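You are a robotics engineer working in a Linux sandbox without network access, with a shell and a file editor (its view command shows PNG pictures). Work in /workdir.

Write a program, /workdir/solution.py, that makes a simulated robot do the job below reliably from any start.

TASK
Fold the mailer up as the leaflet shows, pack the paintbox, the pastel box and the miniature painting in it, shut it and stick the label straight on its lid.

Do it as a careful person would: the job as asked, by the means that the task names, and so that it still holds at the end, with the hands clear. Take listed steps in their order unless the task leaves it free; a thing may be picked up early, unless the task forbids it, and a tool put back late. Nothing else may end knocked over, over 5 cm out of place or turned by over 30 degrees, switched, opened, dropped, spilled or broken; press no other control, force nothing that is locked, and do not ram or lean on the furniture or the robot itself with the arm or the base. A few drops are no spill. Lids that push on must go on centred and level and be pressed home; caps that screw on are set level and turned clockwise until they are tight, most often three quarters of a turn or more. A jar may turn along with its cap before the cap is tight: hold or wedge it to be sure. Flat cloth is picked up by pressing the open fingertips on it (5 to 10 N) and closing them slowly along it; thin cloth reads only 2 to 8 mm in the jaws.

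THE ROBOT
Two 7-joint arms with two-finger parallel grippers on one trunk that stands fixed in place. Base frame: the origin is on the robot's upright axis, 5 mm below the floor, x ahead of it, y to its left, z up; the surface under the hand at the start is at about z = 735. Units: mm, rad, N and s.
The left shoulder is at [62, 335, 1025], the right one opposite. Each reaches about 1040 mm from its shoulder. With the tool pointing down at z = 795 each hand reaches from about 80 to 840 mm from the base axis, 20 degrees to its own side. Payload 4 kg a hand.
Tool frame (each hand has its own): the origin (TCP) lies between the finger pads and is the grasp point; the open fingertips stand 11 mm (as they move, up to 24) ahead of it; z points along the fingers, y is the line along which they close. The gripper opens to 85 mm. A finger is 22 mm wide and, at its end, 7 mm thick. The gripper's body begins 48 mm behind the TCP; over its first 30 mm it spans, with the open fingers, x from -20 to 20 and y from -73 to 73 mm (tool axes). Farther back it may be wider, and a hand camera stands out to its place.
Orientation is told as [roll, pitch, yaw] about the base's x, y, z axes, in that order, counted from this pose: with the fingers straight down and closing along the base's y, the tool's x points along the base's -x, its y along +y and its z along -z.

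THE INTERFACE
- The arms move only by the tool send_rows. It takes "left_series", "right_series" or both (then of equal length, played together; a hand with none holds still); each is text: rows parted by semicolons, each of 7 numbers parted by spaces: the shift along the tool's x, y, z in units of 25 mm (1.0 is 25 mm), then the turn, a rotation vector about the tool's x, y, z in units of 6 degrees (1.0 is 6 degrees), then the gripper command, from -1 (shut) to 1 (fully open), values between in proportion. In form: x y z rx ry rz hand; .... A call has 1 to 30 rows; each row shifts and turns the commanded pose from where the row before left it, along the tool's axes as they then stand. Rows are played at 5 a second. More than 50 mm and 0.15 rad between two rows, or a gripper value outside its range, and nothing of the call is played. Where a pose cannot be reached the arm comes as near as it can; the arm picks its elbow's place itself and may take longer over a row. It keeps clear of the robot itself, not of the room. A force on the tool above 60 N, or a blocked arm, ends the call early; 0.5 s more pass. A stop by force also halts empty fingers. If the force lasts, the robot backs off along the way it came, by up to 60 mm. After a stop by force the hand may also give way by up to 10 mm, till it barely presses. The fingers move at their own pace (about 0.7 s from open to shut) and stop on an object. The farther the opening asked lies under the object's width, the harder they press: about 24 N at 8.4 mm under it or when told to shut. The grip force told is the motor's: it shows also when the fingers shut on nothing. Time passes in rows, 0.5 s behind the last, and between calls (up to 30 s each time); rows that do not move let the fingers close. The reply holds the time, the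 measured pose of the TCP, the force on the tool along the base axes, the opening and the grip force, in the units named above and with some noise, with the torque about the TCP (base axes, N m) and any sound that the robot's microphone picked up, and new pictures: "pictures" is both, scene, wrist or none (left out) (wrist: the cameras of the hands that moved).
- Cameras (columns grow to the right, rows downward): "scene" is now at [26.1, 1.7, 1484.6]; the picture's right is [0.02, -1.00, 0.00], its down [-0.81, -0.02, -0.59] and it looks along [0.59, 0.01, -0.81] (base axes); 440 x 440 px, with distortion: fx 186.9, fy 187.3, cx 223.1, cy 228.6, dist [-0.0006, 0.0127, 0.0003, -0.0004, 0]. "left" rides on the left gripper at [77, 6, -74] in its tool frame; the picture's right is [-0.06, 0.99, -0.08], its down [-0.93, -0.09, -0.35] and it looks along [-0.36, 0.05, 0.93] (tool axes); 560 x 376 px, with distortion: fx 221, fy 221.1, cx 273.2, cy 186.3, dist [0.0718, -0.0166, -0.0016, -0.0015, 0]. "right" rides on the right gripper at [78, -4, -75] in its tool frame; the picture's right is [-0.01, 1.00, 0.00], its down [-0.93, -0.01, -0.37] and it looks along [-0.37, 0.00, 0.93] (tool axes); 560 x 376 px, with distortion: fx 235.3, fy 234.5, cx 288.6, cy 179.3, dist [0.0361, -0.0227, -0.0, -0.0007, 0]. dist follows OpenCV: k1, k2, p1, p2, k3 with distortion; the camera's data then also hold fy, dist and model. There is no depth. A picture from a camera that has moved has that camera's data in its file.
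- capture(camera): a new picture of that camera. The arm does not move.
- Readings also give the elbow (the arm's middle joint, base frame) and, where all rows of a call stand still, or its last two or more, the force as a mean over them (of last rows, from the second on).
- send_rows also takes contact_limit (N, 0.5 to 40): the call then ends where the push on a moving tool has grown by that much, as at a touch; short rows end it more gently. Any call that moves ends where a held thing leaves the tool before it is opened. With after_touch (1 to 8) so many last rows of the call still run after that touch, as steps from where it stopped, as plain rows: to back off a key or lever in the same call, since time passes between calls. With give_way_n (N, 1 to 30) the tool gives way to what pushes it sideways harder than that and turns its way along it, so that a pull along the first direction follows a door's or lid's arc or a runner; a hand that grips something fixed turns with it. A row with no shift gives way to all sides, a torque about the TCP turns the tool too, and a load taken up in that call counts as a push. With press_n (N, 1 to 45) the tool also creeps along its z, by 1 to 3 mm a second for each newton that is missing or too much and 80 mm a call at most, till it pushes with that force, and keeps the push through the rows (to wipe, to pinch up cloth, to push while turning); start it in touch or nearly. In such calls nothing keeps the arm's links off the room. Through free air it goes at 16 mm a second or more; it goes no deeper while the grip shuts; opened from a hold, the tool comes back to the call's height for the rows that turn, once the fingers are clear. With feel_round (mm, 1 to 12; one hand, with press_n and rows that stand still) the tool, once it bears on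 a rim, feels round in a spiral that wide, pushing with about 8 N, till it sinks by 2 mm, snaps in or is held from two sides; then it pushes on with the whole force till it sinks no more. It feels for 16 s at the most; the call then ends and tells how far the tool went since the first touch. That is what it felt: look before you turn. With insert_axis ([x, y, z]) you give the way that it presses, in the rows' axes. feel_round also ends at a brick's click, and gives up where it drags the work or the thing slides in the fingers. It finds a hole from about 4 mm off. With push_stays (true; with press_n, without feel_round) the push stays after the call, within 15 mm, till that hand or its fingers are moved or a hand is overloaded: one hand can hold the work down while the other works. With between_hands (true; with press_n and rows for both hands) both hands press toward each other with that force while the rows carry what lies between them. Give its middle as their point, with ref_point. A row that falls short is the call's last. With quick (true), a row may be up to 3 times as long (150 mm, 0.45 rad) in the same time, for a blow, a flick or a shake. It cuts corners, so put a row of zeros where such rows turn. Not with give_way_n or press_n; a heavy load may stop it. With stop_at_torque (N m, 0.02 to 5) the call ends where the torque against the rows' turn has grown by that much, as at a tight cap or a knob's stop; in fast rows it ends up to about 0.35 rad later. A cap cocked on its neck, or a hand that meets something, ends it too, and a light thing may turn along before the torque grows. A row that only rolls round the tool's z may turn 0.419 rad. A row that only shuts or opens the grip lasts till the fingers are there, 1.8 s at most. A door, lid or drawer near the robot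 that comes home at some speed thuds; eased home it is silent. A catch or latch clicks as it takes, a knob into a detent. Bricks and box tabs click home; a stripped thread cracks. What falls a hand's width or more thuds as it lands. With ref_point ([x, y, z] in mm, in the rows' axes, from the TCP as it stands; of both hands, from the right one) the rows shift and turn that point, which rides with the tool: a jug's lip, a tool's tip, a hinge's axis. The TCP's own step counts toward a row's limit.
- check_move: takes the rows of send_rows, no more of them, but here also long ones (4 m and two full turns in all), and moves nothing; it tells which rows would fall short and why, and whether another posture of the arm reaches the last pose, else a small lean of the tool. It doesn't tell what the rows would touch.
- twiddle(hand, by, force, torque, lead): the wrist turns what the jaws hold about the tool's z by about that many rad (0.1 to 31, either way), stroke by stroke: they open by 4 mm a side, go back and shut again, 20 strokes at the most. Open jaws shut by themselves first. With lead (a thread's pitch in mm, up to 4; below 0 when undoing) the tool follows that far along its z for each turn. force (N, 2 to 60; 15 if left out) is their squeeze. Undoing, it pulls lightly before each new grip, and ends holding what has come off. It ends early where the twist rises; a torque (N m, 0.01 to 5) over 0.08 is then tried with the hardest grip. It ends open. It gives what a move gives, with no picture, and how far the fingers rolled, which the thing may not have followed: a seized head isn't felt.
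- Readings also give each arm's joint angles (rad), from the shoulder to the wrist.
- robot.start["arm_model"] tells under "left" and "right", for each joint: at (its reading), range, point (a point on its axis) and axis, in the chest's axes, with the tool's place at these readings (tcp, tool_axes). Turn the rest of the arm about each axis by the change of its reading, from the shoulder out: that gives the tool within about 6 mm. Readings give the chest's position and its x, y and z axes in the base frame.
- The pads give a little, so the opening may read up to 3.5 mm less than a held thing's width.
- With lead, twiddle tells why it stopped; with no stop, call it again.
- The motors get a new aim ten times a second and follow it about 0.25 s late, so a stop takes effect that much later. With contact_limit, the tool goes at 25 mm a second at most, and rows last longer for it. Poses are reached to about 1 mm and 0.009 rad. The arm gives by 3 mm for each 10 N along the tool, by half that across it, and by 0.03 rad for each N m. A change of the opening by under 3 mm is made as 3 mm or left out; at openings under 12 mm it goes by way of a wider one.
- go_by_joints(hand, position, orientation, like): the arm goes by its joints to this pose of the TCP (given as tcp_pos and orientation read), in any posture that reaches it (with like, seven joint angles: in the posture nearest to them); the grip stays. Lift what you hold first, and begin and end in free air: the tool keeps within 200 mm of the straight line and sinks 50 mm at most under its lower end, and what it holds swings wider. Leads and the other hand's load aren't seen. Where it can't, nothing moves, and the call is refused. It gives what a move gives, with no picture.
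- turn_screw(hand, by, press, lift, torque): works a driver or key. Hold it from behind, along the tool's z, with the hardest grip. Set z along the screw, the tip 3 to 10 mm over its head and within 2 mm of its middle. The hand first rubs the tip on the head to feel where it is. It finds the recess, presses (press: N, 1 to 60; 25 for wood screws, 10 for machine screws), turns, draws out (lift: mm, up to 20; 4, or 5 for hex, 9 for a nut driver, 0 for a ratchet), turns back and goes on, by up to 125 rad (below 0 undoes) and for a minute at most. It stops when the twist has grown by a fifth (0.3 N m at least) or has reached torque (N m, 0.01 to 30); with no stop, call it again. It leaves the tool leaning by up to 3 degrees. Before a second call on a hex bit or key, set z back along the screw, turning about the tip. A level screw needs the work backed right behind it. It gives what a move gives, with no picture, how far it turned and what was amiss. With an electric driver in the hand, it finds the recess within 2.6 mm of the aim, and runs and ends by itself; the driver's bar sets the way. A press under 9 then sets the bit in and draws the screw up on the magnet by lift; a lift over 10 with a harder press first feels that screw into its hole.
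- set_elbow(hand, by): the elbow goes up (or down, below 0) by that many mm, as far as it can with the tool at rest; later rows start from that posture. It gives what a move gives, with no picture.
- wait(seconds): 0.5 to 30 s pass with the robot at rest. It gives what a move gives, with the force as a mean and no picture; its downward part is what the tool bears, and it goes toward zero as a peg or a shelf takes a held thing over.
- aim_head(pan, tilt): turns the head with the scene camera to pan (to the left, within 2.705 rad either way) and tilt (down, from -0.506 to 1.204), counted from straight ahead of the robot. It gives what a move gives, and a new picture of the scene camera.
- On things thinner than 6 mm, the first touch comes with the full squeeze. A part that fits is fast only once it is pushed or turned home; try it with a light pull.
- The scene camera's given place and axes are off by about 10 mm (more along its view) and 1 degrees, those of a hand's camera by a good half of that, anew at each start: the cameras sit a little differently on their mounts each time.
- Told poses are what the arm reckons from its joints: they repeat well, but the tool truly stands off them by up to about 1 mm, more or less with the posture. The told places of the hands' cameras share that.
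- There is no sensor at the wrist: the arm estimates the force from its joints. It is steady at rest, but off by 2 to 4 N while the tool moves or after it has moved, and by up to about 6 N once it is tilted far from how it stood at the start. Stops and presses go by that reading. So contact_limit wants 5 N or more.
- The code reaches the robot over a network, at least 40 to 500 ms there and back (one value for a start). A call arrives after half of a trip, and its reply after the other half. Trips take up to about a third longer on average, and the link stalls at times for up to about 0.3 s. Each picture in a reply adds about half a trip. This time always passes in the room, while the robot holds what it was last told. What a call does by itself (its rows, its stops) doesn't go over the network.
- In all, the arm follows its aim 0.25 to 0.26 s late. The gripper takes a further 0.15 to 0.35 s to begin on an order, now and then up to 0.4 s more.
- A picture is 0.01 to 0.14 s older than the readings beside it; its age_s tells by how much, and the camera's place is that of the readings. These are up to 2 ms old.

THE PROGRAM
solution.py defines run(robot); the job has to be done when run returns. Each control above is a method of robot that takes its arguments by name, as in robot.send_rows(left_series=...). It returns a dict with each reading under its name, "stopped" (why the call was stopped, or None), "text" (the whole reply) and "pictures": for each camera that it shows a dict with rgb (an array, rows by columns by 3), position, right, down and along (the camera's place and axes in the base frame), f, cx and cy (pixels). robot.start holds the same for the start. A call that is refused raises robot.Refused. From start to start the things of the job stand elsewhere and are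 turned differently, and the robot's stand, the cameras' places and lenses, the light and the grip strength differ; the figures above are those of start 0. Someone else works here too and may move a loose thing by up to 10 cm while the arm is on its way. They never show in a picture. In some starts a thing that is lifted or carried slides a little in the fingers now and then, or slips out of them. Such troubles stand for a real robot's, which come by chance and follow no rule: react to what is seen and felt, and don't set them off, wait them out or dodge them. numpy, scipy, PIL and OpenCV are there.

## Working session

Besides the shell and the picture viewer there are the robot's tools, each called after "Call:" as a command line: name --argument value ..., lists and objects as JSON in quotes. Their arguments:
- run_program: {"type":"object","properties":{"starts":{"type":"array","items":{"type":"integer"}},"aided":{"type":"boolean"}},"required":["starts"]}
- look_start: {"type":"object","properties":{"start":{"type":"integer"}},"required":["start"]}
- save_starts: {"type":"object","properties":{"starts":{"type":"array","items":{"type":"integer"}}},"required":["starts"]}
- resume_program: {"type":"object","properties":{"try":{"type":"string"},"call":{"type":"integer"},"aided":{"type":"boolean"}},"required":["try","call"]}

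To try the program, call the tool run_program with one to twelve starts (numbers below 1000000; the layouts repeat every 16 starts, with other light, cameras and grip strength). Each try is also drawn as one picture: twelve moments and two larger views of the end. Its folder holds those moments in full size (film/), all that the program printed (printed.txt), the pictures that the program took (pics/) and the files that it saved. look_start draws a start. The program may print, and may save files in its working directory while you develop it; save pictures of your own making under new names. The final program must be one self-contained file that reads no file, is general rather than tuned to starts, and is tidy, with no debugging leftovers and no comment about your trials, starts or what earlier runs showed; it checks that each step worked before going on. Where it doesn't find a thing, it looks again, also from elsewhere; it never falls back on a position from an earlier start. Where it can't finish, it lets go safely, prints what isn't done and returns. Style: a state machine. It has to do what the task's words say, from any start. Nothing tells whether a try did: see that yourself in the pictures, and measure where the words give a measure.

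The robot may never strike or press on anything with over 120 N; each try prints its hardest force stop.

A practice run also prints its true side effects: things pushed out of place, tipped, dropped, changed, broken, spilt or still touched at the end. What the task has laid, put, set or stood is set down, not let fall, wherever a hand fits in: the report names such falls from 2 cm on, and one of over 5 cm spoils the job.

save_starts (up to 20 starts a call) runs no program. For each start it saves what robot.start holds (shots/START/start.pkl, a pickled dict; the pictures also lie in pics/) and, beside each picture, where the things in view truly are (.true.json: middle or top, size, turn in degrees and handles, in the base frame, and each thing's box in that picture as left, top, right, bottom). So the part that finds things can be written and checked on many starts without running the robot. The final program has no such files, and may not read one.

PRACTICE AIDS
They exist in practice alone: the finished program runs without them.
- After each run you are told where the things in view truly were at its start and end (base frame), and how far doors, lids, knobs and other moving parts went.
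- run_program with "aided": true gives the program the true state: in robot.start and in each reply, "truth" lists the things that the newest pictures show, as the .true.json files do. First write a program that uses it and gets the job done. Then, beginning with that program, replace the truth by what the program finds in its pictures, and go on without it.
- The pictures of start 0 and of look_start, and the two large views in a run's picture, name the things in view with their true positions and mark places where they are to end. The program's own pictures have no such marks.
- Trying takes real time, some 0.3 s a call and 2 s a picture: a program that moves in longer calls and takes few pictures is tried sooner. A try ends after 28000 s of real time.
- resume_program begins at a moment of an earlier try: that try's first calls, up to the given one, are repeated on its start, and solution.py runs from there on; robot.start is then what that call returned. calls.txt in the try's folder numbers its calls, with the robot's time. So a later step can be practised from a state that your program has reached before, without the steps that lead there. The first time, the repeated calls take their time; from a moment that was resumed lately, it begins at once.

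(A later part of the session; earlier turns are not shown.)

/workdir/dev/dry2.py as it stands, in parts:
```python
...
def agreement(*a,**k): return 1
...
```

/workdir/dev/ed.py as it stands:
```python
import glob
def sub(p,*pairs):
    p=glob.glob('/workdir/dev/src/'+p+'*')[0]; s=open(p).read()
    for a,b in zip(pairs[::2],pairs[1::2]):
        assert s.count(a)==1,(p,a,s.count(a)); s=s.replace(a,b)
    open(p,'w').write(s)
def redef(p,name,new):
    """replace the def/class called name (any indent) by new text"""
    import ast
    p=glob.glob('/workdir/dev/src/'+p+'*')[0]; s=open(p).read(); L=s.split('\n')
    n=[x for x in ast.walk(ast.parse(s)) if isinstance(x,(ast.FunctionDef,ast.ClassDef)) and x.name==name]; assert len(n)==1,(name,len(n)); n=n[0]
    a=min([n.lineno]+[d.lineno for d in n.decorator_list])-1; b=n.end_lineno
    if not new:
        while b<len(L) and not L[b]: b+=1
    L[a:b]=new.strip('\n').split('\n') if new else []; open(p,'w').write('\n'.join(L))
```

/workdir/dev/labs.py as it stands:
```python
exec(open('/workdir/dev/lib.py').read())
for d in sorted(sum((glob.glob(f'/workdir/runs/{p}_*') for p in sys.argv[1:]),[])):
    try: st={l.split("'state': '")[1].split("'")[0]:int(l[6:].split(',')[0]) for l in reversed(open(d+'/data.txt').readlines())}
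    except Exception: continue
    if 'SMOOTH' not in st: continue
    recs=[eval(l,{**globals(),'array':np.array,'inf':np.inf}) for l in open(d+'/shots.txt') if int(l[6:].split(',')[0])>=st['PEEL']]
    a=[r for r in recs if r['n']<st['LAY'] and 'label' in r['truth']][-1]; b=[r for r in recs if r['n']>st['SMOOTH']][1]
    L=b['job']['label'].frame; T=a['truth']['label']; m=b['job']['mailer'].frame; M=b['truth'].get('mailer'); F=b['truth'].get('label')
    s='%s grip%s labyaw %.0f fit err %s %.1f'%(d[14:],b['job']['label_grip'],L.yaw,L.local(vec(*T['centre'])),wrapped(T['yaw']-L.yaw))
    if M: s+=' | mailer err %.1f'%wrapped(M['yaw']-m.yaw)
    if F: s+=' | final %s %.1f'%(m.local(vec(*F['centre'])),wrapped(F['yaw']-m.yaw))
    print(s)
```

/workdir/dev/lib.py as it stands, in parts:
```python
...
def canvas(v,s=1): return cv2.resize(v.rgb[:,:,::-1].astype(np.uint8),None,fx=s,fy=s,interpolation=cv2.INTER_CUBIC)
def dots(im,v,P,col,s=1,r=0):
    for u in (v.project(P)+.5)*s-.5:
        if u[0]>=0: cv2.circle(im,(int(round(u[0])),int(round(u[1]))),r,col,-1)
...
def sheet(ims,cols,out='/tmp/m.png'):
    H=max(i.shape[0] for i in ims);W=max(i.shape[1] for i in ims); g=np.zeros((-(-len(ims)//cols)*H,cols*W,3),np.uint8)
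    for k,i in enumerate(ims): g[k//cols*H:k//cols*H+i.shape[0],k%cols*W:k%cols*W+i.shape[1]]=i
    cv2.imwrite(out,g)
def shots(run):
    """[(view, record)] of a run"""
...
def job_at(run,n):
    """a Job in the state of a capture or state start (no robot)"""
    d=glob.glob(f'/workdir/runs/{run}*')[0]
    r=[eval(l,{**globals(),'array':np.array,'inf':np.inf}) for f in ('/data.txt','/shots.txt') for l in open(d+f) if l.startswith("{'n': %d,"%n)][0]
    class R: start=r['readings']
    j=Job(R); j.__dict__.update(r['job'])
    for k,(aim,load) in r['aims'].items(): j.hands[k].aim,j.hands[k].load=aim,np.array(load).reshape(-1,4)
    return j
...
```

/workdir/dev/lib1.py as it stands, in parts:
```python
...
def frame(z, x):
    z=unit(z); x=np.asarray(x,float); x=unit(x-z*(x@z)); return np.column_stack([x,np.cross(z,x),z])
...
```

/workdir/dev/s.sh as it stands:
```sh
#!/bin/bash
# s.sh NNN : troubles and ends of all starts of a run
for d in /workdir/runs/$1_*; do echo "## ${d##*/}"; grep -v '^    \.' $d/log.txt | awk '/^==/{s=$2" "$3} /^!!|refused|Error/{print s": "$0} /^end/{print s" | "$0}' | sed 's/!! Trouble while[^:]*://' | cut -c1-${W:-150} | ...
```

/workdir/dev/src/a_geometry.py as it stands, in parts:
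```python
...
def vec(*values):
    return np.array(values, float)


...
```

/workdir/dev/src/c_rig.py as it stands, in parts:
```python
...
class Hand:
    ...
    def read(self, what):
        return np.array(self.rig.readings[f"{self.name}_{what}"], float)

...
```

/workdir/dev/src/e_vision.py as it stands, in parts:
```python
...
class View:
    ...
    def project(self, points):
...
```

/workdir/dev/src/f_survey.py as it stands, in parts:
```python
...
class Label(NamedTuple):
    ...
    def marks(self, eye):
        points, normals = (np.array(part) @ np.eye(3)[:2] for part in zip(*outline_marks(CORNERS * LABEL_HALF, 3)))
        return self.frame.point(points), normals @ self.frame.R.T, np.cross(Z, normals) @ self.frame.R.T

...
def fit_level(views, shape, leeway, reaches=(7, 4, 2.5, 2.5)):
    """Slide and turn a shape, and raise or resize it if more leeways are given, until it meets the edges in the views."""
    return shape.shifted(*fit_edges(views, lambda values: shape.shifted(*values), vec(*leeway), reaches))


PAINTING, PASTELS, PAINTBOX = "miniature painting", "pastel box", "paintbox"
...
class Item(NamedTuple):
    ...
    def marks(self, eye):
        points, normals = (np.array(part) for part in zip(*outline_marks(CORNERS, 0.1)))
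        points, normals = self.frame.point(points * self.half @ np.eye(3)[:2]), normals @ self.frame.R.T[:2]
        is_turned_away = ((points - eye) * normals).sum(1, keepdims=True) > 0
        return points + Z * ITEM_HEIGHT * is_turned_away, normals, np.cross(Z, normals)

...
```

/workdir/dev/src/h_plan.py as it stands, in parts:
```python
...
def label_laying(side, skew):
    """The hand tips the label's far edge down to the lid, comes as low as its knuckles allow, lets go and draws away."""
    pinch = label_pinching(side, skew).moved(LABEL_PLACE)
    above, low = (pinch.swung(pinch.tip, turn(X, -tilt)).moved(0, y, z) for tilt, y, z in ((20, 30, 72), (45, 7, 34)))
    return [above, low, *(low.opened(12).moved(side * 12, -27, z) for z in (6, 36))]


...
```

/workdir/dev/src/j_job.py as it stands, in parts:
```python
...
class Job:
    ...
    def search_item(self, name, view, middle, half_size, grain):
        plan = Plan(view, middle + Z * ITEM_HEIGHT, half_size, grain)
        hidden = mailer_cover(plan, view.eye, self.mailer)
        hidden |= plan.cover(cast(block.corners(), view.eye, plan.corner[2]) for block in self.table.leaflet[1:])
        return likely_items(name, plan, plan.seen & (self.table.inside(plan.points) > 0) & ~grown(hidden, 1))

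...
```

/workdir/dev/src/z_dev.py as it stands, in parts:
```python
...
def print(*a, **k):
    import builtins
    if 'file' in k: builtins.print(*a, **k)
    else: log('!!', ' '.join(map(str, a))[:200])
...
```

Call:
run_program --starts '[131,132,133,134,135,139,141,142,146,150,157,162]' --aided true

```text
start 131: the program ran to its end; ended at 1845 s after 928 calls; force stops 0; side effects: none; picture: runs/082_start131/film.png
truly, at the start (base frame, mm): mailer middle [561.0, 174.0, 723.0], turned -163.0 degrees; paintbox middle [544.0, 476.0, 730.0], turned 152.0 degrees; mailer inside top [562.0, 170.0, 725.0], turned -163.0 degrees; pastel box middle [413.0, 433.0, 731.0], turned 105.0 degrees; miniature painting middle [598.0, 377.0, 729.0], turned -157.0 degrees; label middle [653.0, -235.0, 797.0], turned -75.0 degrees; mailer right back ear middle [472.0, 52.0, 723.0], turned to 0.0 degrees (shut 90.0, open 0.0); mailer right inner wall middle [360.0, 113.0, 723.0], turned to -0.0 degrees (shut 90.0, open 0.0); mailer right wall top middle [397.0, 124.0, 723.0], turned to -0.0 degrees (shut 90.0, open 0.0); mailer right lid wing middle [506.0, -34.0, 723.0], turned to 0.0 degrees (shut 90.0, open 0.0); mailer right outer wall middle [433.0, 135.0, 723.0], turned to -0.0 degrees (shut 90.0, open 0.0); mailer front wall middle [534.0, 262.0, 723.0], turned to 0.0 degrees (shut 90.0, open 0.0); mailer left front ear middle [650.0, 296.0, 723.0], turned to -0.0 degrees (shut 90.0, open 0.0); mailer right front ear middle [419.0, 226.0, 723.0], turned to -0.0 degrees (shut 90.0, open 0.0); mailer back wall middle [588.0, 85.0, 723.0], turned to -0.0 degrees (shut 90.0, open 0.0); mailer lid middle [614.0, -2.0, 723.0], turned to -0.0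 degrees (shut 90.0, open 0.0)
truly, at the end (base frame, mm): label middle [511.0, 33.0, 793.0], turned -74.0 degrees
truly, parts that move: mailer right back ear turns from 90 (shut) to 0 (open) degrees: 0 at the start, -26.3 to 154.1 on the way, 89.5 at the end; mailer right inner wall turns from 90 (shut) to 0 (open) degrees: -0 at the start, -0 to 110.8 on the way, 87 at the end; mailer right wall top turns from 90 (shut) to 0 (open) degrees: -0 at the start, -0.1 to 99 on the way, 92.4 at the end; mailer right lid wing turns from 90 (shut) to 0 (open) degrees: 0 at the start, 0 to 157.2 on the way, 92.8 at the end; mailer right outer wall turns from 90 (shut) to 0 (open) degrees: -0 at the start, -0 to 90.4 on the way, 89.6 at the end; mailer front wall turns from 90 (shut) to 0 (open) degrees: 0 at the start, 0 to 145.9 on the way, 89.3 at the end; mailer left front ear turns from 90 (shut) to 0 (open) degrees: -0 at the start, -21.7 to 150.9 on the way, 89.5 at the end; mailer right front ear turns from 90 (shut) to 0 (open) degrees: -0 at the start, -21.7 to 154.5 on the way, 89.5 at the end

start 132: the program ran to its end; ended at 1818 s after 972 calls; force stops 0; side effects: none; picture: runs/082_start132/film.png
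truly, at the start (base frame, mm): mailer middle [439.0, 205.0, 722.0], turned -91.0 degrees; paintbox middle [557.0, 453.0, 728.0], turned 136.0 degrees; mailer inside top [443.0, 205.0, 723.0], turned -91.0 degrees; pastel box middle [394.0, 545.0, 728.0], turned 140.0 degrees; miniature painting middle [306.0, 395.0, 728.0], turned 142.0 degrees; label middle [600.0, -216.0, 795.0], turned -78.0 degrees; mailer left inner wall middle [442.0, 414.0, 722.0], turned to 0.0 degrees (shut 90.0, open 0.0); mailer left wall top middle [441.0, 377.0, 722.0], turned to 0.0 degrees (shut 90.0, open 0.0); mailer left front ear middle [349.0, 327.0, 722.0], turned to -0.0 degrees (shut 90.0, open 0.0); mailer left outer wall middle [440.0, 338.0, 722.0], turned to -0.0 degrees (shut 90.0, open 0.0); mailer right inner wall middle [436.0, -5.0, 722.0], turned to 0.0 degrees (shut 90.0, open 0.0); mailer right wall top middle [436.0, 33.0, 722.0], turned to 0.0 degrees (shut 90.0, open 0.0); mailer right front ear middle [346.0, 85.0, 722.0], turned to -0.0 degrees (shut 90.0, open 0.0); mailer right outer wall middle [437.0, 71.0, 722.0], turned to -0.0 degrees (shut 90.0, open 0.0); mailer left back ear middle [531.0, 324.0, 722.0], turned to 0.0 degrees (shut 90.0, open 0.0); mailer right back ear middle [528.0, 83.0, 722.0], turned to 0.0 degrees (shut 90.0, open 0.0)
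truly, at the end (base frame, mm): label middle [510.0, 38.0, 791.0], turned -73.0 degrees
truly, parts that move: mailer left inner wall turns from 90 (shut) to 0 (open) degrees: 0 at the start, 0 to 109.3 on the way, 97.5 at the end; mailer left wall top turns from 90 (shut) to 0 (open) degrees: 0 at the start, -0.1 to 99.2 on the way, 81.9 at the end; mailer left front ear turns from 90 (shut) to 0 (open) degrees: -0 at the start, -22.5 to 150.7 on the way, 89.5 at the end; mailer left outer wall turns from 90 (shut) to 0 (open) degrees: -0 at the start, -1.6 to 90.3 on the way, 89.7 at the end; mailer right inner wall turns from 90 (shut) to 0 (open) degrees: 0 at the start, 0 to 109.6 on the way, 86.8 at the end; mailer right wall top turns from 90 (shut) to 0 (open) degrees: 0 at the start, -0.3 to 98.9 on the way, 92.6 at the end; mailer right front ear turns from 90 (shut) to 0 (open) degrees: -0 at the start, -22.5 to 155.2 on the way, 89.7 at the end; mailer right outer wall turns from 90 (shut) to 0 (open) degrees: -0 at the start, -0 to 90.3 on the way, 89.6 at the end

start 133: the program ran to its end; ended at 1700 s after 847 calls; force stops 0; side effects: none; picture: runs/082_start133/film.png
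truly, at the start (base frame, mm): mailer middle [535.0, 21.0, 739.0], turned -95.0 degrees; paintbox middle [369.0, 270.0, 745.0], turned 91.0 degrees; mailer inside top [539.0, 21.0, 740.0], turned -95.0 degrees; pastel box middle [536.0, 298.0, 745.0], turned -179.0 degrees; miniature painting middle [442.0, 503.0, 745.0], turned 52.0 degrees; label middle [305.0, -342.0, 812.0], turned -97.0 degrees; mailer right front ear middle [433.0, -91.0, 739.0], turned to -0.0 degrees (shut 90.0, open 0.0); mailer right outer wall middle [523.0, -112.0, 739.0], turned to -0.0 degrees (shut 90.0, open 0.0); mailer right wall top middle [520.0, -150.0, 739.0], turned to 0.0 degrees (shut 90.0, open 0.0); mailer front wall middle [443.0, 29.0, 739.0], turned to 0.0 degrees (shut 90.0, open 0.0); mailer right inner wall middle [517.0, -187.0, 739.0], turned to 0.0 degrees (shut 90.0, open 0.0); mailer right back ear middle [615.0, -107.0, 739.0], turned to 0.0 degrees (shut 90.0, open 0.0); mailer left inner wall middle [552.0, 230.0, 739.0], turned to 0.0 degrees (shut 90.0, open 0.0); leaflet middle [791.0, 429.0, 870.0], turned -88.0 degrees; mailer back wall middle [627.0, 13.0, 739.0], turned to -0.0 degrees (shut 90.0, open 0.0); mailer left wall top middle [549.0, 193.0, 739.0], turned to 0.0 degrees (shut 90.0, open 0.0)
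truly, at the end (base frame, mm): mailer middle [507.0, 92.0, 739.0], turned -74.0 degrees; label middle [513.0, 68.0, 808.0], turned -74.0 degrees
truly, parts that move: mailer right front ear turns from 90 (shut) to 0 (open) degrees: -0 at the start, -21.8 to 154.1 on the way, 89.5 at the end; mailer right outer wall turns from 90 (shut) to 0 (open) degrees: -0 at the start, -0 to 90.3 on the way, 89.6 at the end; mailer right wall top turns from 90 (shut) to 0 (open) degrees: 0 at the start, 0 to 98.9 on the way, 92.3 at the end; mailer front wall turns from 90 (shut) to 0 (open) degrees: 0 at the start, 0 to 145.9 on the way, 89.3 at the end; mailer right inner wall turns from 90 (shut) to 0 (open) degrees: 0 at the start, 0 to 110.3 on the way, 87.1 at the end; mailer right back ear turns from 90 (shut) to 0 (open) degrees: 0 at the start, -27.7 to 154.5 on the way, 89.5 at the end; mailer left inner wall turns from 90 (shut) to 0 (open) degrees: 0 at the start, 0 to 108.9 on the way, 94.1 at the end; mailer back wall turns from 90 (shut) to 0 (open) degrees: -0 at the start, -0 to 147.7 on the way, 91 at the end

start 134: the program ran to its end; ended at 2032 s after 963 calls; force stops 0; side effects: none; picture: runs/082_start134/film.png
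truly, at the start (base frame, mm): mailer middle [544.0, -17.0, 722.0], turned 30.0 degrees; paintbox middle [325.0, 456.0, 729.0], turned 131.0 degrees; mailer inside top [542.0, -13.0, 724.0], turned 30.0 degrees; pastel box middle [488.0, 319.0, 728.0], turned 54.0 degrees; miniature painting middle [631.0, 293.0, 729.0], turned -132.0 degrees; label middle [312.0, -288.0, 796.0], turned -116.0 degrees; leaflet middle [804.0, 462.0, 853.0], turned -95.0 degrees; mailer left outer wall middle [428.0, -83.0, 722.0], turned to -0.0 degrees (shut 90.0, open 0.0); mailer left wall top middle [395.0, -102.0, 722.0], turned to 0.0 degrees (shut 90.0, open 0.0); mailer left front ear middle [484.0, -156.0, 722.0], turned to -0.0 degrees (shut 90.0, open 0.0); mailer left inner wall middle [362.0, -120.0, 722.0], turned to 0.0 degrees (shut 90.0, open 0.0); mailer left back ear middle [394.0, 3.0, 722.0], turned to 0.0 degrees (shut 90.0, open 0.0); mailer front wall middle [590.0, -97.0, 722.0], turned to 0.0 degrees (shut 90.0, open 0.0); mailer right lid wing middle [552.0, 198.0, 722.0], turned to 0.0 degrees (shut 90.0, open 0.0); mailer back wall middle [498.0, 64.0, 722.0], turned to -0.0 degrees (shut 90.0, open 0.0); label feeder middle [344.0, -303.0, 758.0], turned -116.0 degrees
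truly, at the end (base frame, mm): mailer middle [509.0, 62.0, 722.0], turned -73.0 degrees; label middle [512.0, 40.0, 791.0], turned -72.0 degrees
truly, parts that move: mailer left outer wall turns from 90 (shut) to 0 (open) degrees: -0 at the start, -0.3 to 90.4 on the way, 89.7 at the end; mailer left wall top turns from 90 (shut) to 0 (open) degrees: 0 at the start, -0.2 to 99.2 on the way, 81.8 at the end; mailer left front ear turns from 90 (shut) to 0 (open) degrees: -0 at the start, -20.4 to 154.2 on the way, 89.5 at the end; mailer left inner wall turns from 90 (shut) to 0 (open) degrees: 0 at the start, 0 to 110.3 on the way, 97.5 at the end; mailer left back ear turns from 90 (shut) to 0 (open) degrees: 0 at the start, -27.8 to 153 on the way, 89.5 at the end; mailer front wall turns from 90 (shut) to 0 (open) degrees: 0 at the start, 0 to 145.4 on the way, 89.4 at the end; mailer right lid wing turns from 90 (shut) to 0 (open) degrees: 0 at the start, 0 to 155 on the way, 91.4 at the end; mailer back wall turns from 90 (shut) to 0 (open) degrees: -0 at the start, -0 to 148.1 on the way, 90.9 at the end

start 135: the program ran to its end; ended at 1717 s after 867 calls; force stops 2, the hardest at 66 N; side effects: none; picture: runs/082_start135/film.png
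truly, at the start (base frame, mm): mailer middle [411.0, -88.0, 730.0], turned -134.0 degrees; paintbox middle [462.0, 171.0, 736.0], turned 9.0 degrees; mailer inside top [414.0, -91.0, 731.0], turned -134.0 degrees; pastel box middle [421.0, 272.0, 736.0], turned 104.0 degrees; miniature painting middle [624.0, 126.0, 736.0], turned -55.0 degrees; label middle [409.0, -492.0, 803.0], turned -88.0 degrees; mailer lid middle [543.0, -216.0, 730.0], turned to -0.0 degrees (shut 90.0, open 0.0); mailer back wall middle [478.0, -152.0, 730.0], turned to -0.0 degrees (shut 90.0, open 0.0); mailer right lid wing middle [464.0, -297.0, 730.0], turned to 0.0 degrees (shut 90.0, open 0.0); mailer right back ear middle [393.0, -238.0, 730.0], turned to 0.0 degrees (shut 90.0, open 0.0); mailer tuck flap middle [606.0, -276.0, 730.0], turned to -0.0 degrees (shut 90.0, open 0.0); mailer left lid wing middle [622.0, -134.0, 730.0], turned to 0.0 degrees (shut 90.0, open 0.0); mailer left back ear middle [560.0, -65.0, 730.0], turned to 0.0 degrees (shut 90.0, open 0.0); mailer left inner wall middle [557.0, 63.0, 730.0], turned to 0.0 degrees (shut 90.0, open 0.0); mailer left front ear middle [429.0, 62.0, 730.0], turned to -0.0 degrees (shut 90.0, open 0.0); mailer left wall top middle [531.0, 36.0, 730.0], turned to 0.0 degrees (shut 90.0, open 0.0)
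truly, at the end (base frame, mm): mailer middle [512.0, 60.0, 730.0], turned -75.0 degrees; paintbox middle [342.0, 172.0, 736.0], turned 9.0 degrees; mailer inside top [516.0, 61.0, 731.0], turned -75.0 degrees; pastel box middle [402.0, 371.0, 736.0], turned 104.0 degrees; miniature painting middle [510.0, 59.0, 739.0], turned -165.0 degrees; label middle [409.0, -493.0, 803.0], turned -88.0 degrees; label feeder middle [445.0, -491.0, 766.0], turned -88.0 degrees
truly, parts that move: mailer lid turns from 90 (shut) to 0 (open) degrees: -0 at the start, -0 to 9.4 on the way, 0.6 at the end; mailer back wall turns from 90 (shut) to 0 (open) degrees: -0 at the start, -0 to 147.7 on the way, 89.4 at the end; mailer right lid wing turns from 90 (shut) to 0 (open) degrees: 0 at the start, 0 to 0 on the way, 0 at the end; mailer right back ear turns from 90 (shut) to 0 (open) degrees: 0 at the start, -27.7 to 157.6 on the way, 89.5 at the end; mailer tuck flap turns from 90 (shut) to 0 (open) degrees: -0 at the start, -0 to 1.7 on the way, 0.9 at the end; mailer left lid wing turns from 90 (shut) to 0 (open) degrees: 0 at the start, 0 to 0.1 on the way, 0 at the end; mailer left back ear turns from 90 (shut) to 0 (open) degrees: 0 at the start, -27.7 to 152.4 on the way, 89.5 at the end; mailer left inner wall turns from 90 (shut) to 0 (open) degrees: 0 at the start, 0 to 107.2 on the way, 90.4 at the end

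start 139: the program ran to its end; ended at 2170 s after 965 calls; force stops 0; side effects: none; picture: runs/082_start139/film.png
truly, at the start (base frame, mm): mailer middle [428.0, -232.0, 741.0], turned 30.0 degrees; paintbox middle [681.0, 187.0, 748.0], turned -80.0 degrees; mailer inside top [426.0, -229.0, 743.0], turned 30.0 degrees; pastel box middle [644.0, 45.0, 748.0], turned -7.0 degrees; miniature painting middle [436.0, 155.0, 748.0], turned -22.0 degrees; label middle [259.0, -492.0, 815.0], turned -109.0 degrees; mailer front wall middle [474.0, -312.0, 741.0], turned to 0.0 degrees (shut 90.0, open 0.0); mailer left front ear middle [369.0, -372.0, 741.0], turned to -0.0 degrees (shut 90.0, open 0.0); label feeder middle [292.0, -503.0, 777.0], turned -109.0 degrees; mailer right front ear middle [578.0, -251.0, 741.0], turned to -0.0 degrees (shut 90.0, open 0.0); mailer right lid wing middle [434.0, -17.0, 741.0], turned to 0.0 degrees (shut 90.0, open 0.0); mailer left outer wall middle [313.0, -299.0, 741.0], turned to -0.0 degrees (shut 90.0, open 0.0); mailer left wall top middle [279.0, -318.0, 741.0], turned to -0.0 degrees (shut 90.0, open 0.0); mailer tuck flap middle [292.0, 2.0, 741.0], turned to -0.0 degrees (shut 90.0, open 0.0); mailer right back ear middle [487.0, -93.0, 741.0], turned to 0.0 degrees (shut 90.0, open 0.0); mailer right outer wall middle [544.0, -165.0, 741.0], turned to -0.0 degrees (shut 90.0, open 0.0)
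truly, at the end (base frame, mm): mailer middle [500.0, 90.0, 741.0], turned -74.0 degrees; label middle [504.0, 67.0, 811.0], turned -74.0 degrees; label feeder middle [292.0, -503.0, 777.0], turned -109.0 degrees
truly, parts that move: mailer front wall turns from 90 (shut) to 0 (open) degrees: 0 at the start, 0 to 146.5 on the way, 89.4 at the end; mailer left front ear turns from 90 (shut) to 0 (open) degrees: -0 at the start, -23.2 to 153.2 on the way, 89.5 at the end; mailer right front ear turns from 90 (shut) to 0 (open) degrees: -0 at the start, -23.2 to 153.4 on the way, 89.5 at the end; mailer right lid wing turns from 90 (shut) to 0 (open) degrees: 0 at the start, 0 to 157.8 on the way, 92.8 at the end; mailer left outer wall turns from 90 (shut) to 0 (open) degrees: -0 at the start, -0.8 to 90.3 on the way, 89.6 at the end; mailer left wall top turns from 90 (shut) to 0 (open) degrees: -0 at the start, -0.2 to 99.2 on the way, 84.1 at the end; mailer tuck flap turns from 90 (shut) to 0 (open) degrees: -0 at the start, -0.9 to 116.1 on the way, 88.2 at the end; mailer right back ear turns from 90 (shut) to 0 (open) degrees: 0 at the start, -27.8 to 156 on the way, 89.5 at the end

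start 141: the program ran to its end; ended at 1744 s after 941 calls; force stops 0; side effects: none; picture: runs/082_start141/film.png
truly, at the start (base frame, mm): mailer middle [481.0, -44.0, 729.0], turned -90.0 degrees; paintbox middle [386.0, 335.0, 735.0], turned 157.0 degrees; mailer inside top [485.0, -44.0, 731.0], turned -90.0 degrees; pastel box middle [543.0, 290.0, 736.0], turned 163.0 degrees; miniature painting middle [665.0, 156.0, 735.0], turned -76.0 degrees; label middle [646.0, -337.0, 803.0], turned -49.0 degrees; mailer right outer wall middle [481.0, -177.0, 729.0], turned to -0.0 degrees (shut 90.0, open 0.0); mailer right back ear middle [572.0, -164.0, 729.0], turned to 0.0 degrees (shut 90.0, open 0.0); mailer right wall top middle [481.0, -215.0, 729.0], turned to 0.0 degrees (shut 90.0, open 0.0); mailer right inner wall middle [481.0, -253.0, 729.0], turned to 0.0 degrees (shut 90.0, open 0.0); mailer right front ear middle [390.0, -164.0, 729.0], turned to -0.0 degrees (shut 90.0, open 0.0); mailer back wall middle [574.0, -43.0, 729.0], turned to -0.0 degrees (shut 90.0, open 0.0); mailer left inner wall middle [481.0, 166.0, 729.0], turned to 0.0 degrees (shut 90.0, open 0.0); mailer right lid wing middle [664.0, -156.0, 729.0], turned to 0.0 degrees (shut 90.0, open 0.0); mailer left wall top middle [481.0, 128.0, 729.0], turned to 0.0 degrees (shut 90.0, open 0.0); label feeder middle [673.0, -314.0, 765.0], turned -49.0 degrees
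truly, at the end (base frame, mm): mailer middle [508.0, 61.0, 729.0], turned -73.0 degrees; label middle [512.0, 39.0, 799.0], turned -73.0 degrees
truly, parts that move: mailer right outer wall turns from 90 (shut) to 0 (open) degrees: -0 at the start, -0 to 90.3 on the way, 89.6 at the end; mailer right back ear turns from 90 (shut) to 0 (open) degrees: 0 at the start, -27.8 to 157.6 on the way, 89.5 at the end; mailer right wall top turns from 90 (shut) to 0 (open) degrees: 0 at the start, -0.1 to 98.8 on the way, 92.7 at the end; mailer right inner wall turns from 90 (shut) to 0 (open) degrees: 0 at the start, 0 to 110 on the way, 86.7 at the end; mailer right front ear turns from 90 (shut) to 0 (open) degrees: -0 at the start, -21.5 to 154.8 on the way, 89.5 at the end; mailer back wall turns from 90 (shut) to 0 (open) degrees: -0 at the start, -0 to 148.2 on the way, 91 at the end; mailer left inner wall turns from 90 (shut) to 0 (open) degrees: 0 at the start, 0 to 110 on the way, 97.6 at the end; mailer right lid wing turns from 90 (shut) to 0 (open) degrees: 0 at the start, 0 to 157 on the way, 92.2 at the end

start 142: the program ran to its end; ended at 2252 s after 986 calls; force stops 0; side effects: none; picture: runs/082_start142/film.png
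truly, at the start (base frame, mm): mailer middle [499.0, 38.0, 731.0], turned -89.0 degrees; paintbox middle [554.0, 481.0, 737.0], turned 165.0 degrees; mailer inside top [503.0, 38.0, 732.0], turned -89.0 degrees; pastel box middle [639.0, 267.0, 737.0], turned 90.0 degrees; miniature painting middle [419.0, 342.0, 738.0], turned 105.0 degrees; label middle [488.0, -299.0, 804.0], turned -98.0 degrees; mailer right front ear middle [410.0, -84.0, 731.0], turned to -0.0 degrees (shut 90.0, open 0.0); mailer right outer wall middle [502.0, -95.0, 731.0], turned to -0.0 degrees (shut 90.0, open 0.0); mailer right wall top middle [502.0, -134.0, 731.0], turned to 0.0 degrees (shut 90.0, open 0.0); mailer left inner wall middle [495.0, 248.0, 731.0], turned to 0.0 degrees (shut 90.0, open 0.0); mailer right inner wall middle [503.0, -171.0, 731.0], turned to 0.0 degrees (shut 90.0, open 0.0); mailer front wall middle [407.0, 36.0, 731.0], turned to 0.0 degrees (shut 90.0, open 0.0); mailer left wall top middle [496.0, 210.0, 731.0], turned to 0.0 degrees (shut 90.0, open 0.0); mailer right back ear middle [593.0, -81.0, 731.0], turned to 0.0 degrees (shut 90.0, open 0.0); mailer back wall middle [592.0, 40.0, 731.0], turned to -0.0 degrees (shut 90.0, open 0.0); mailer left outer wall middle [496.0, 172.0, 731.0], turned to -0.0 degrees (shut 90.0, open 0.0)
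truly, at the end (base frame, mm): label middle [512.0, 39.0, 800.0], turned -73.0 degrees
truly, parts that move: mailer right front ear turns from 90 (shut) to 0 (open) degrees: -0 at the start, -21.5 to 154.2 on the way, 89.5 at the end; mailer right outer wall turns from 90 (shut) to 0 (open) degrees: -0 at the start, -0 to 90.3 on the way, 89.6 at the end; mailer right wall top turns from 90 (shut) to 0 (open) degrees: 0 at the start, -0.1 to 99 on the way, 92.3 at the end; mailer left inner wall turns from 90 (shut) to 0 (open) degrees: 0 at the start, 0 to 110.1 on the way, 97.4 at the end; mailer right inner wall turns from 90 (shut) to 0 (open) degrees: 0 at the start, 0 to 110.4 on the way, 87.1 at the end; mailer front wall turns from 90 (shut) to 0 (open) degrees: 0 at the start, 0 to 145.8 on the way, 89.4 at the end; mailer left wall top turns from 90 (shut) to 0 (open) degrees: 0 at the start, -0.3 to 98.9 on the way, 82 at the end; mailer right back ear turns from 90 (shut) to 0 (open) degrees: 0 at the start, -27.8 to 158.9 on the way, 89.5 at the end

start 146: the program ran to its end; ended at 2062 s after 979 calls; force stops 0; side effects: none; picture: runs/082_start146/film.png
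truly, at the start (base frame, mm): mailer middle [590.0, 252.0, 733.0], turned -180.0 degrees; paintbox middle [557.0, 462.0, 739.0], turned 157.0 degrees; mailer inside top [590.0, 248.0, 734.0], turned -180.0 degrees; pastel box middle [395.0, 534.0, 740.0], turned -127.0 degrees; miniature painting middle [398.0, 388.0, 740.0], turned -76.0 degrees; label middle [476.0, -143.0, 806.0], turned -75.0 degrees; mailer right lid wing middle [478.0, 68.0, 733.0], turned to 0.0 degrees (shut 90.0, open 0.0); label feeder middle [511.0, -134.0, 769.0], turned -75.0 degrees; mailer right back ear middle [470.0, 160.0, 733.0], turned to 0.0 degrees (shut 90.0, open 0.0); mailer tuck flap middle [591.0, -19.0, 733.0], turned to -0.0 degrees (shut 90.0, open 0.0); mailer lid middle [591.0, 68.0, 733.0], turned to -0.0 degrees (shut 90.0, open 0.0); mailer right inner wall middle [381.0, 251.0, 733.0], turned to 0.0 degrees (shut 90.0, open 0.0); mailer right wall top middle [418.0, 251.0, 733.0], turned to 0.0 degrees (shut 90.0, open 0.0); mailer right outer wall middle [457.0, 251.0, 733.0], turned to -0.0 degrees (shut 90.0, open 0.0); mailer back wall middle [591.0, 159.0, 733.0], turned to -0.0 degrees (shut 90.0, open 0.0); mailer right front ear middle [469.0, 343.0, 733.0], turned to -0.0 degrees (shut 90.0, open 0.0)
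truly, at the end (base frame, mm): label middle [532.0, 129.0, 802.0], turned -74.0 degrees
truly, parts that move: mailer right lid wing turns from 90 (shut) to 0 (open) degrees: 0 at the start, 0 to 158.5 on the way, 93.8 at the end; mailer right back ear turns from 90 (shut) to 0 (open) degrees: 0 at the start, -27.8 to 157.1 on the way, 89.5 at the end; mailer tuck flap turns from 90 (shut) to 0 (open) degrees: -0 at the start, -0.2 to 113.5 on the way, 88.2 at the end; mailer lid turns from 90 (shut) to 0 (open) degrees: -0 at the start, -3.8 to 91.5 on the way, 91.4 at the end; mailer right inner wall turns from 90 (shut) to 0 (open) degrees: 0 at the start, 0 to 110.8 on the way, 86.9 at the end; mailer right wall top turns from 90 (shut) to 0 (open) degrees: 0 at the start, -0.4 to 98.9 on the way, 92.5 at the end; mailer right outer wall turns from 90 (shut) to 0 (open) degrees: -0 at the start, -0 to 90.4 on the way, 89.6 at the end; mailer back wall turns from 90 (shut) to 0 (open) degrees: -0 at the start, -0 to 147.8 on the way, 90.9 at the end

start 150: the program ran to its end; ended at 1960 s after 1011 calls; force stops 0; side effects: none; picture: runs/082_start150/film.png
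truly, at the start (base frame, mm): mailer middle [544.0, -17.0, 722.0], turned 30.0 degrees; paintbox middle [325.0, 456.0, 729.0], turned 131.0 degrees; mailer inside top [542.0, -13.0, 724.0], turned 30.0 degrees; pastel box middle [488.0, 319.0, 728.0], turned 54.0 degrees; miniature painting middle [631.0, 293.0, 729.0], turned -132.0 degrees; label middle [312.0, -288.0, 796.0], turned -116.0 degrees; mailer left outer wall middle [428.0, -83.0, 722.0], turned to -0.0 degrees (shut 90.0, open 0.0); mailer left wall top middle [395.0, -102.0, 722.0], turned to 0.0 degrees (shut 90.0, open 0.0); mailer left back ear middle [394.0, 3.0, 722.0], turned to 0.0 degrees (shut 90.0, open 0.0); mailer left front ear middle [484.0, -156.0, 722.0], turned to -0.0 degrees (shut 90.0, open 0.0); mailer left inner wall middle [362.0, -120.0, 722.0], turned to 0.0 degrees (shut 90.0, open 0.0); mailer back wall middle [498.0, 64.0, 722.0], turned to -0.0 degrees (shut 90.0, open 0.0); mailer front wall middle [590.0, -97.0, 722.0], turned to 0.0 degrees (shut 90.0, open 0.0); mailer left lid wing middle [355.0, 87.0, 722.0], turned to 0.0 degrees (shut 90.0, open 0.0); mailer lid middle [453.0, 143.0, 722.0], turned to -0.0 degrees (shut 90.0, open 0.0); mailer right outer wall middle [660.0, 49.0, 722.0], turned to -0.0 degrees (shut 90.0, open 0.0)
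truly, at the end (base frame, mm): label middle [506.0, 36.0, 791.0], turned -74.0 degrees
truly, parts that move: mailer left outer wall turns from 90 (shut) to 0 (open) degrees: -0 at the start, -0.1 to 90.3 on the way, 89.7 at the end; mailer left wall top turns from 90 (shut) to 0 (open) degrees: 0 at the start, -0.4 to 99.2 on the way, 82.5 at the end; mailer left back ear turns from 90 (shut) to 0 (open) degrees: 0 at the start, -27.8 to 150.9 on the way, 89.5 at the end; mailer left front ear turns from 90 (shut) to 0 (open) degrees: -0 at the start, -20.4 to 156.3 on the way, 89.5 at the end; mailer left inner wall turns from 90 (shut) to 0 (open) degrees: 0 at the start, 0 to 109.7 on the way, 96.9 at the end; mailer back wall turns from 90 (shut) to 0 (open) degrees: -0 at the start, -0 to 148.2 on the way, 90.9 at the end; mailer front wall turns from 90 (shut) to 0 (open) degrees: 0 at the start, 0 to 145.4 on the way, 89.4 at the end; mailer left lid wing turns from 90 (shut) to 0 (open) degrees: 0 at the start, 0 to 157.9 on the way, 93 at the end

start 157: the program ran to its end; ended at 1866 s after 993 calls; force stops 0; side effects: none; picture: runs/082_start157/film.png
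truly, at the start (base frame, mm): mailer middle [481.0, -44.0, 729.0], turned -90.0 degrees; paintbox middle [386.0, 335.0, 735.0], turned 157.0 degrees; mailer inside top [485.0, -44.0, 731.0], turned -90.0 degrees; pastel box middle [543.0, 290.0, 736.0], turned 163.0 degrees; miniature painting middle [665.0, 156.0, 735.0], turned -76.0 degrees; label middle [646.0, -337.0, 803.0], turned -49.0 degrees; mailer left inner wall middle [481.0, 166.0, 729.0], turned to 0.0 degrees (shut 90.0, open 0.0); mailer left wall top middle [481.0, 128.0, 729.0], turned to 0.0 degrees (shut 90.0, open 0.0); mailer right wall top middle [481.0, -215.0, 729.0], turned to 0.0 degrees (shut 90.0, open 0.0); mailer right outer wall middle [481.0, -177.0, 729.0], turned to -0.0 degrees (shut 90.0, open 0.0); mailer left outer wall middle [481.0, 90.0, 729.0], turned to -0.0 degrees (shut 90.0, open 0.0); mailer right inner wall middle [481.0, -253.0, 729.0], turned to 0.0 degrees (shut 90.0, open 0.0); mailer right back ear middle [572.0, -164.0, 729.0], turned to 0.0 degrees (shut 90.0, open 0.0); mailer left back ear middle [572.0, 77.0, 729.0], turned to 0.0 degrees (shut 90.0, open 0.0); mailer right front ear middle [390.0, -164.0, 729.0], turned to -0.0 degrees (shut 90.0, open 0.0); mailer left front ear middle [390.0, 77.0, 729.0], turned to -0.0 degrees (shut 90.0, open 0.0)
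truly, at the end (base frame, mm): label middle [488.0, 8.0, 799.0], turned -81.0 degrees
truly, parts that move: mailer left inner wall turns from 90 (shut) to 0 (open) degrees: 0 at the start, 0 to 107.6 on the way, 97.6 at the end; mailer left wall top turns from 90 (shut) to 0 (open) degrees: 0 at the start, -0.3 to 99.2 on the way, 81.8 at the end; mailer right wall top turns from 90 (shut) to 0 (open) degrees: 0 at the start, -0.1 to 98.4 on the way, 93 at the end; mailer right outer wall turns from 90 (shut) to 0 (open) degrees: -0 at the start, -0 to 90.4 on the way, 89.6 at the end; mailer left outer wall turns from 90 (shut) to 0 (open) degrees: -0 at the start, -1.1 to 90.3 on the way, 89.7 at the end; mailer right inner wall turns from 90 (shut) to 0 (open) degrees: 0 at the start, 0 to 109.7 on the way, 86.4 at the end; mailer right back ear turns from 90 (shut) to 0 (open) degrees: 0 at the start, -25.4 to 156.2 on the way, 89.5 at the end; mailer left back ear turns from 90 (shut) to 0 (open) degrees: 0 at the start, -25.4 to 152.4 on the way, 89.5 at the end

start 162: the program ran to its end; ended at 1945 s after 1017 calls; force stops 0; side effects: none; picture: runs/082_start162/film.png
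truly, at the start (base frame, mm): mailer middle [590.0, 252.0, 733.0], turned -180.0 degrees; paintbox middle [557.0, 462.0, 739.0], turned 157.0 degrees; mailer inside top [590.0, 248.0, 734.0], turned -180.0 degrees; pastel box middle [395.0, 534.0, 740.0], turned -127.0 degrees; miniature painting middle [398.0, 388.0, 740.0], turned -76.0 degrees; label middle [476.0, -143.0, 806.0], turned -75.0 degrees; mailer right lid wing middle [478.0, 68.0, 733.0], turned to 0.0 degrees (shut 90.0, open 0.0); mailer right back ear middle [470.0, 160.0, 733.0], turned to 0.0 degrees (shut 90.0, open 0.0); label feeder middle [511.0, -134.0, 769.0], turned -75.0 degrees; mailer right inner wall middle [381.0, 251.0, 733.0], turned to 0.0 degrees (shut 90.0, open 0.0); mailer right wall top middle [418.0, 251.0, 733.0], turned to 0.0 degrees (shut 90.0, open 0.0); mailer lid middle [591.0, 68.0, 733.0], turned to -0.0 degrees (shut 90.0, open 0.0); mailer tuck flap middle [591.0, -19.0, 733.0], turned to -0.0 degrees (shut 90.0, open 0.0); mailer right outer wall middle [457.0, 251.0, 733.0], turned to -0.0 degrees (shut 90.0, open 0.0); mailer back wall middle [591.0, 159.0, 733.0], turned to -0.0 degrees (shut 90.0, open 0.0); mailer right front ear middle [469.0, 342.0, 733.0], turned to -0.0 degrees (shut 90.0, open 0.0)
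truly, at the end (base frame, mm): label middle [528.0, 125.0, 802.0], turned -74.0 degrees
truly, parts that move: mailer right lid wing turns from 90 (shut) to 0 (open) degrees: 0 at the start, 0 to 156 on the way, 91.6 at the end; mailer right back ear turns from 90 (shut) to 0 (open) degrees: 0 at the start, -27.8 to 156.3 on the way, 89.5 at the end; mailer right inner wall turns from 90 (shut) to 0 (open) degrees: 0 at the start, 0 to 109.9 on the way, 89.6 at the end; mailer right wall top turns from 90 (shut) to 0 (open) degrees: 0 at the start, -0.4 to 98.9 on the way, 89.8 at the end; mailer lid turns from 90 (shut) to 0 (open) degrees: -0 at the start, -3.2 to 91.3 on the way, 91.3 at the end; mailer tuck flap turns from 90 (shut) to 0 (open) degrees: -0 at the start, -0 to 120.5 on the way, 88.3 at the end; mailer right outer wall turns from 90 (shut) to 0 (open) degrees: -0 at the start, -0 to 90.3 on the way, 89.6 at the end; mailer back wall turns from 90 (shut) to 0 (open) degrees: -0 at the start, -0 to 148.3 on the way, 91 at the end
```

```bash
cd /workdir; dev/s.sh 082 | grep -v "refused\|FINISH"; python3 dev/labs.py 082 | sed 's/labyaw.*| mailer/mailer/'
```

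```text
## 082_start131
PACK_PASTELS #646:  stopped in row 5 (left hand): the held thing left the tool; the commanded pose is now the measured one
## 082_start132
PACK_PAINTBOX #717:  the paintbox has moved
## 082_start133
## 082_start134
## 082_start135
PACK_PAINTING #619:  the miniature painting has moved
PACK_PASTELS #690:  the pastel box is nowhere to be seen
PACK_PASTELS #763:  the pastel box has moved
PACK_PASTELS #784:  the pastel box has moved
PACK_PASTELS #802:  stopped in row 2 (right hand): the force on the tool passed its limit at 66 N (the readings are from after the stop); the commande
PACK_PASTELS #824:  stopped in row 3 (right hand): the force on the tool passed its limit at 60 N (the readings are from after the stop); the commande
PACK_PASTELS #848:  the pastel box has moved
PACK_PASTELS #848: !! Not done: packing the pastel box; packing the paintbox; creasing the lid's first wing; creasing the lid's second wing; creasing 
PACK_PASTELS #848 | end #867 t1717 real 69856..72417 cpu 197
## 082_start139
## 082_start141
## 082_start142
SHUT #804:  the lid is not down
SHUT #845:  the lid is not down
## 082_start146
## 082_start150
PACK_PAINTING #662:  stopped in row 3 (left hand): the held thing left the tool; the commanded pose is now the measured one
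## 082_start157
MAKE_ROOM #58:  stopped in row 4 (left hand): the held thing left the tool; the commanded pose is now the measured one
MAKE_ROOM #81:  the pastel box has moved
## 082_start162
RAISE_BACK #254:  the back wall still lies flat
082_start131 grip(1, 45) mailer err -0.5 | final [21.8 -2.5 71.3] -0.5
082_start132 grip(1, 45) mailer err -0.3 | final [21.6 -3.8 71.5] 0.7
082_start133 grip(1, 75) mailer err 0.6 | final [23.8 -1.2 71.5] 0.6
082_start134 grip(-1, 75) mailer err -0.4 | final [20.8 -3.5 70.9] 0.6
082_start139 grip(1, 75) mailer err -0.2 | final [23.4 -2.7 71.6] -0.2
082_start141 grip(-1, 75) mailer err 0.1 | final [21.6 -2.8 71.3] 0.1
082_start142 grip(1, 75) mailer err 0.0 | final [23.6 -2.9 70.9] 0.0
082_start146 grip(1, 68) mailer err -0.6 | final [22.4 -2.5 70.9] -0.6
082_start150 grip(-1, 75) mailer err -0.0 | final [22.2 -2.1 71.1] -0.0
082_start157 grip(-1, 75) mailer err 0.4 | final [22.9 -3.3 71.6] 0.4
082_start162 grip(1, 75) mailer err 0.1 | final [22.8 -3.  71.1] 0.1
```

```bash
cd /workdir && python3 - <<'E'
exec(open('dev/ed.py').read())
sub('h','((20, 30, 72), (45, 7, 34))','((20, 32, 72), (45, 9, 34))')
E
cat > /tmp/t.py <<'E'
exec(open('/workdir/dev/lib.py').read())
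S=shots('082_start135'); ims=[]
for v,r in S:
    if 690<r['n']<790 and r['camera']:
        j=job_at('082_start135',r['n']); T=r['truth'].get(PASTELS); it=j.items.get(PASTELS)
        s='%d %s belief %s true %s'%(r['n'],r['camera'],it.frame.o[:2].round(),T and T['centre'][:2])
        if r['camera']!='scene' and T and len(ims)<4:
            G=list(j.search_item(PASTELS,v,it.frame.o,(180,180),2.5))
            im=canvas(v,2)
            for g in G:
                f=fit_level([v], g, (8, 8, 5, 4, 3), (14, 7, 4)); s+=' | g%s %.0f -> %s %.0f a%.2f h%s'%(g.frame.o[:2].round(),g.frame.yaw,f.frame.o[:2].round(),f.frame.yaw,agreement([v],f,tolerance=2),f.half)
                dots(im,v,f.marks(v.eye)[0],(255,0,0),2,1)
            u=np.clip((v.project(vec(*T['centre'])[None])[0]*2).astype(int),150,None); ims.append(im[u[1]-150:u[1]+150,u[0]-150:u[0]+150]); s+=str(T['size'])
        print(s)
sheet(ims,4)
E
python3 /tmp/t.py
```

```text
693 left belief [400. 374.] true [402.0, 371.0] | g[403. 374.] 102 -> [396. 373.] 104 a0.71 h[37.7 18.6] | g[350. 502.] 84 -> [350. 502.] 84 a0.01 h[35. 24.] | g[323. 364.] 114 -> [317. 362.] 114 a0.02 h[35.  23.2] | g[328. 447.] 60 -> [326. 447.] 63 a0.04 h[34.7 24.3][71.0, 49.0, 16.0]
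695 scene belief [400. 374.] true [402.0, 371.0]
698 left belief [400. 353.] true [402.0, 371.0] | g[400. 373.] 102 -> [396. 370.] 103 a0.81 h[35.2 18.5] | g[423. 531.] 0 -> [420. 520.] -6 a0.26 h[35.5 22.5] | g[328. 446.] 60 -> [329. 445.] 83 a0.26 h[36.9 23.9] | g[505. 531.] 0 -> [506. 541.] -6 a0.30 h[35.  22.6][71.0, 49.0, 16.0]
702 right belief [ 512. -571.] true [402.0, 371.0] | g[ 485. -521.] 90 -> [ 480. -515.] 92 a0.46 h[33.5 23.4] | g[ 337. -406.] 0 -> [ 343. -416.] 2 a0.33 h[33.6 24.2] | g[ 477. -393.] 90 -> [ 474. -394.] 96 a0.13 h[35.1 23.5] | g[ 392. -531.] 0 -> [ 397. -528.] -4 a0.36 h[36.2 23.5][71.0, 49.0, 16.0]
705 right belief [ 876. -791.] true [402.0, 371.0] | g[ 879. -788.] 90 -> [ 862. -781.] 84 a0.48 h[33.6 21.5] | g[ 891. -653.] 90 -> [ 891. -653.] 90 a0.00 h[35. 24.] | g[ 884. -736.] 90 -> [ 884. -736.] 90 a0.00 h[35. 24.][71.0, 49.0, 16.0]
708 right belief [ 424. -571.] true [402.0, 371.0]
711 right belief [ 424. -571.] true [402.0, 371.0]
715 left belief [ 424. -571.] true [402.0, 371.0]
718 left belief [ 424. -571.] true [402.0, 371.0]
721 left belief [ 424. -571.] true [402.0, 371.0]
726 left belief [ 424. -571.] true [402.0, 371.0]
731 right belief [ 424. -571.] true [402.0, 371.0]
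736 right belief [ 424. -571.] true [402.0, 371.0]
739 right belief [ 424. -571.] true [402.0, 371.0]
742 right belief [ 424. -571.] true [402.0, 371.0]
745 right belief [ 424. -571.] true [402.0, 371.0]
748 right belief [ 424. -571.] true [402.0, 371.0]
751 left belief [ 424. -571.] true [402.0, 371.0]
754 left belief [ 424. -571.] true [402.0, 371.0]
760 left belief [ 424. -571.] true [402.0, 371.0]
763 left belief [ 424. -571.] true [402.0, 371.0]
768 right belief [ 424. -571.] true [402.0, 371.0]
771 right belief [ 424. -571.] true [402.0, 371.0]
774 right belief [ 370. -476.] true [402.0, 371.0]
781 left belief [ 370. -476.] true [402.0, 371.0]
784 left belief [ 370. -476.] true [402.0, 371.0]
789 right belief [ 370. -476.] true [402.0, 371.0]
```

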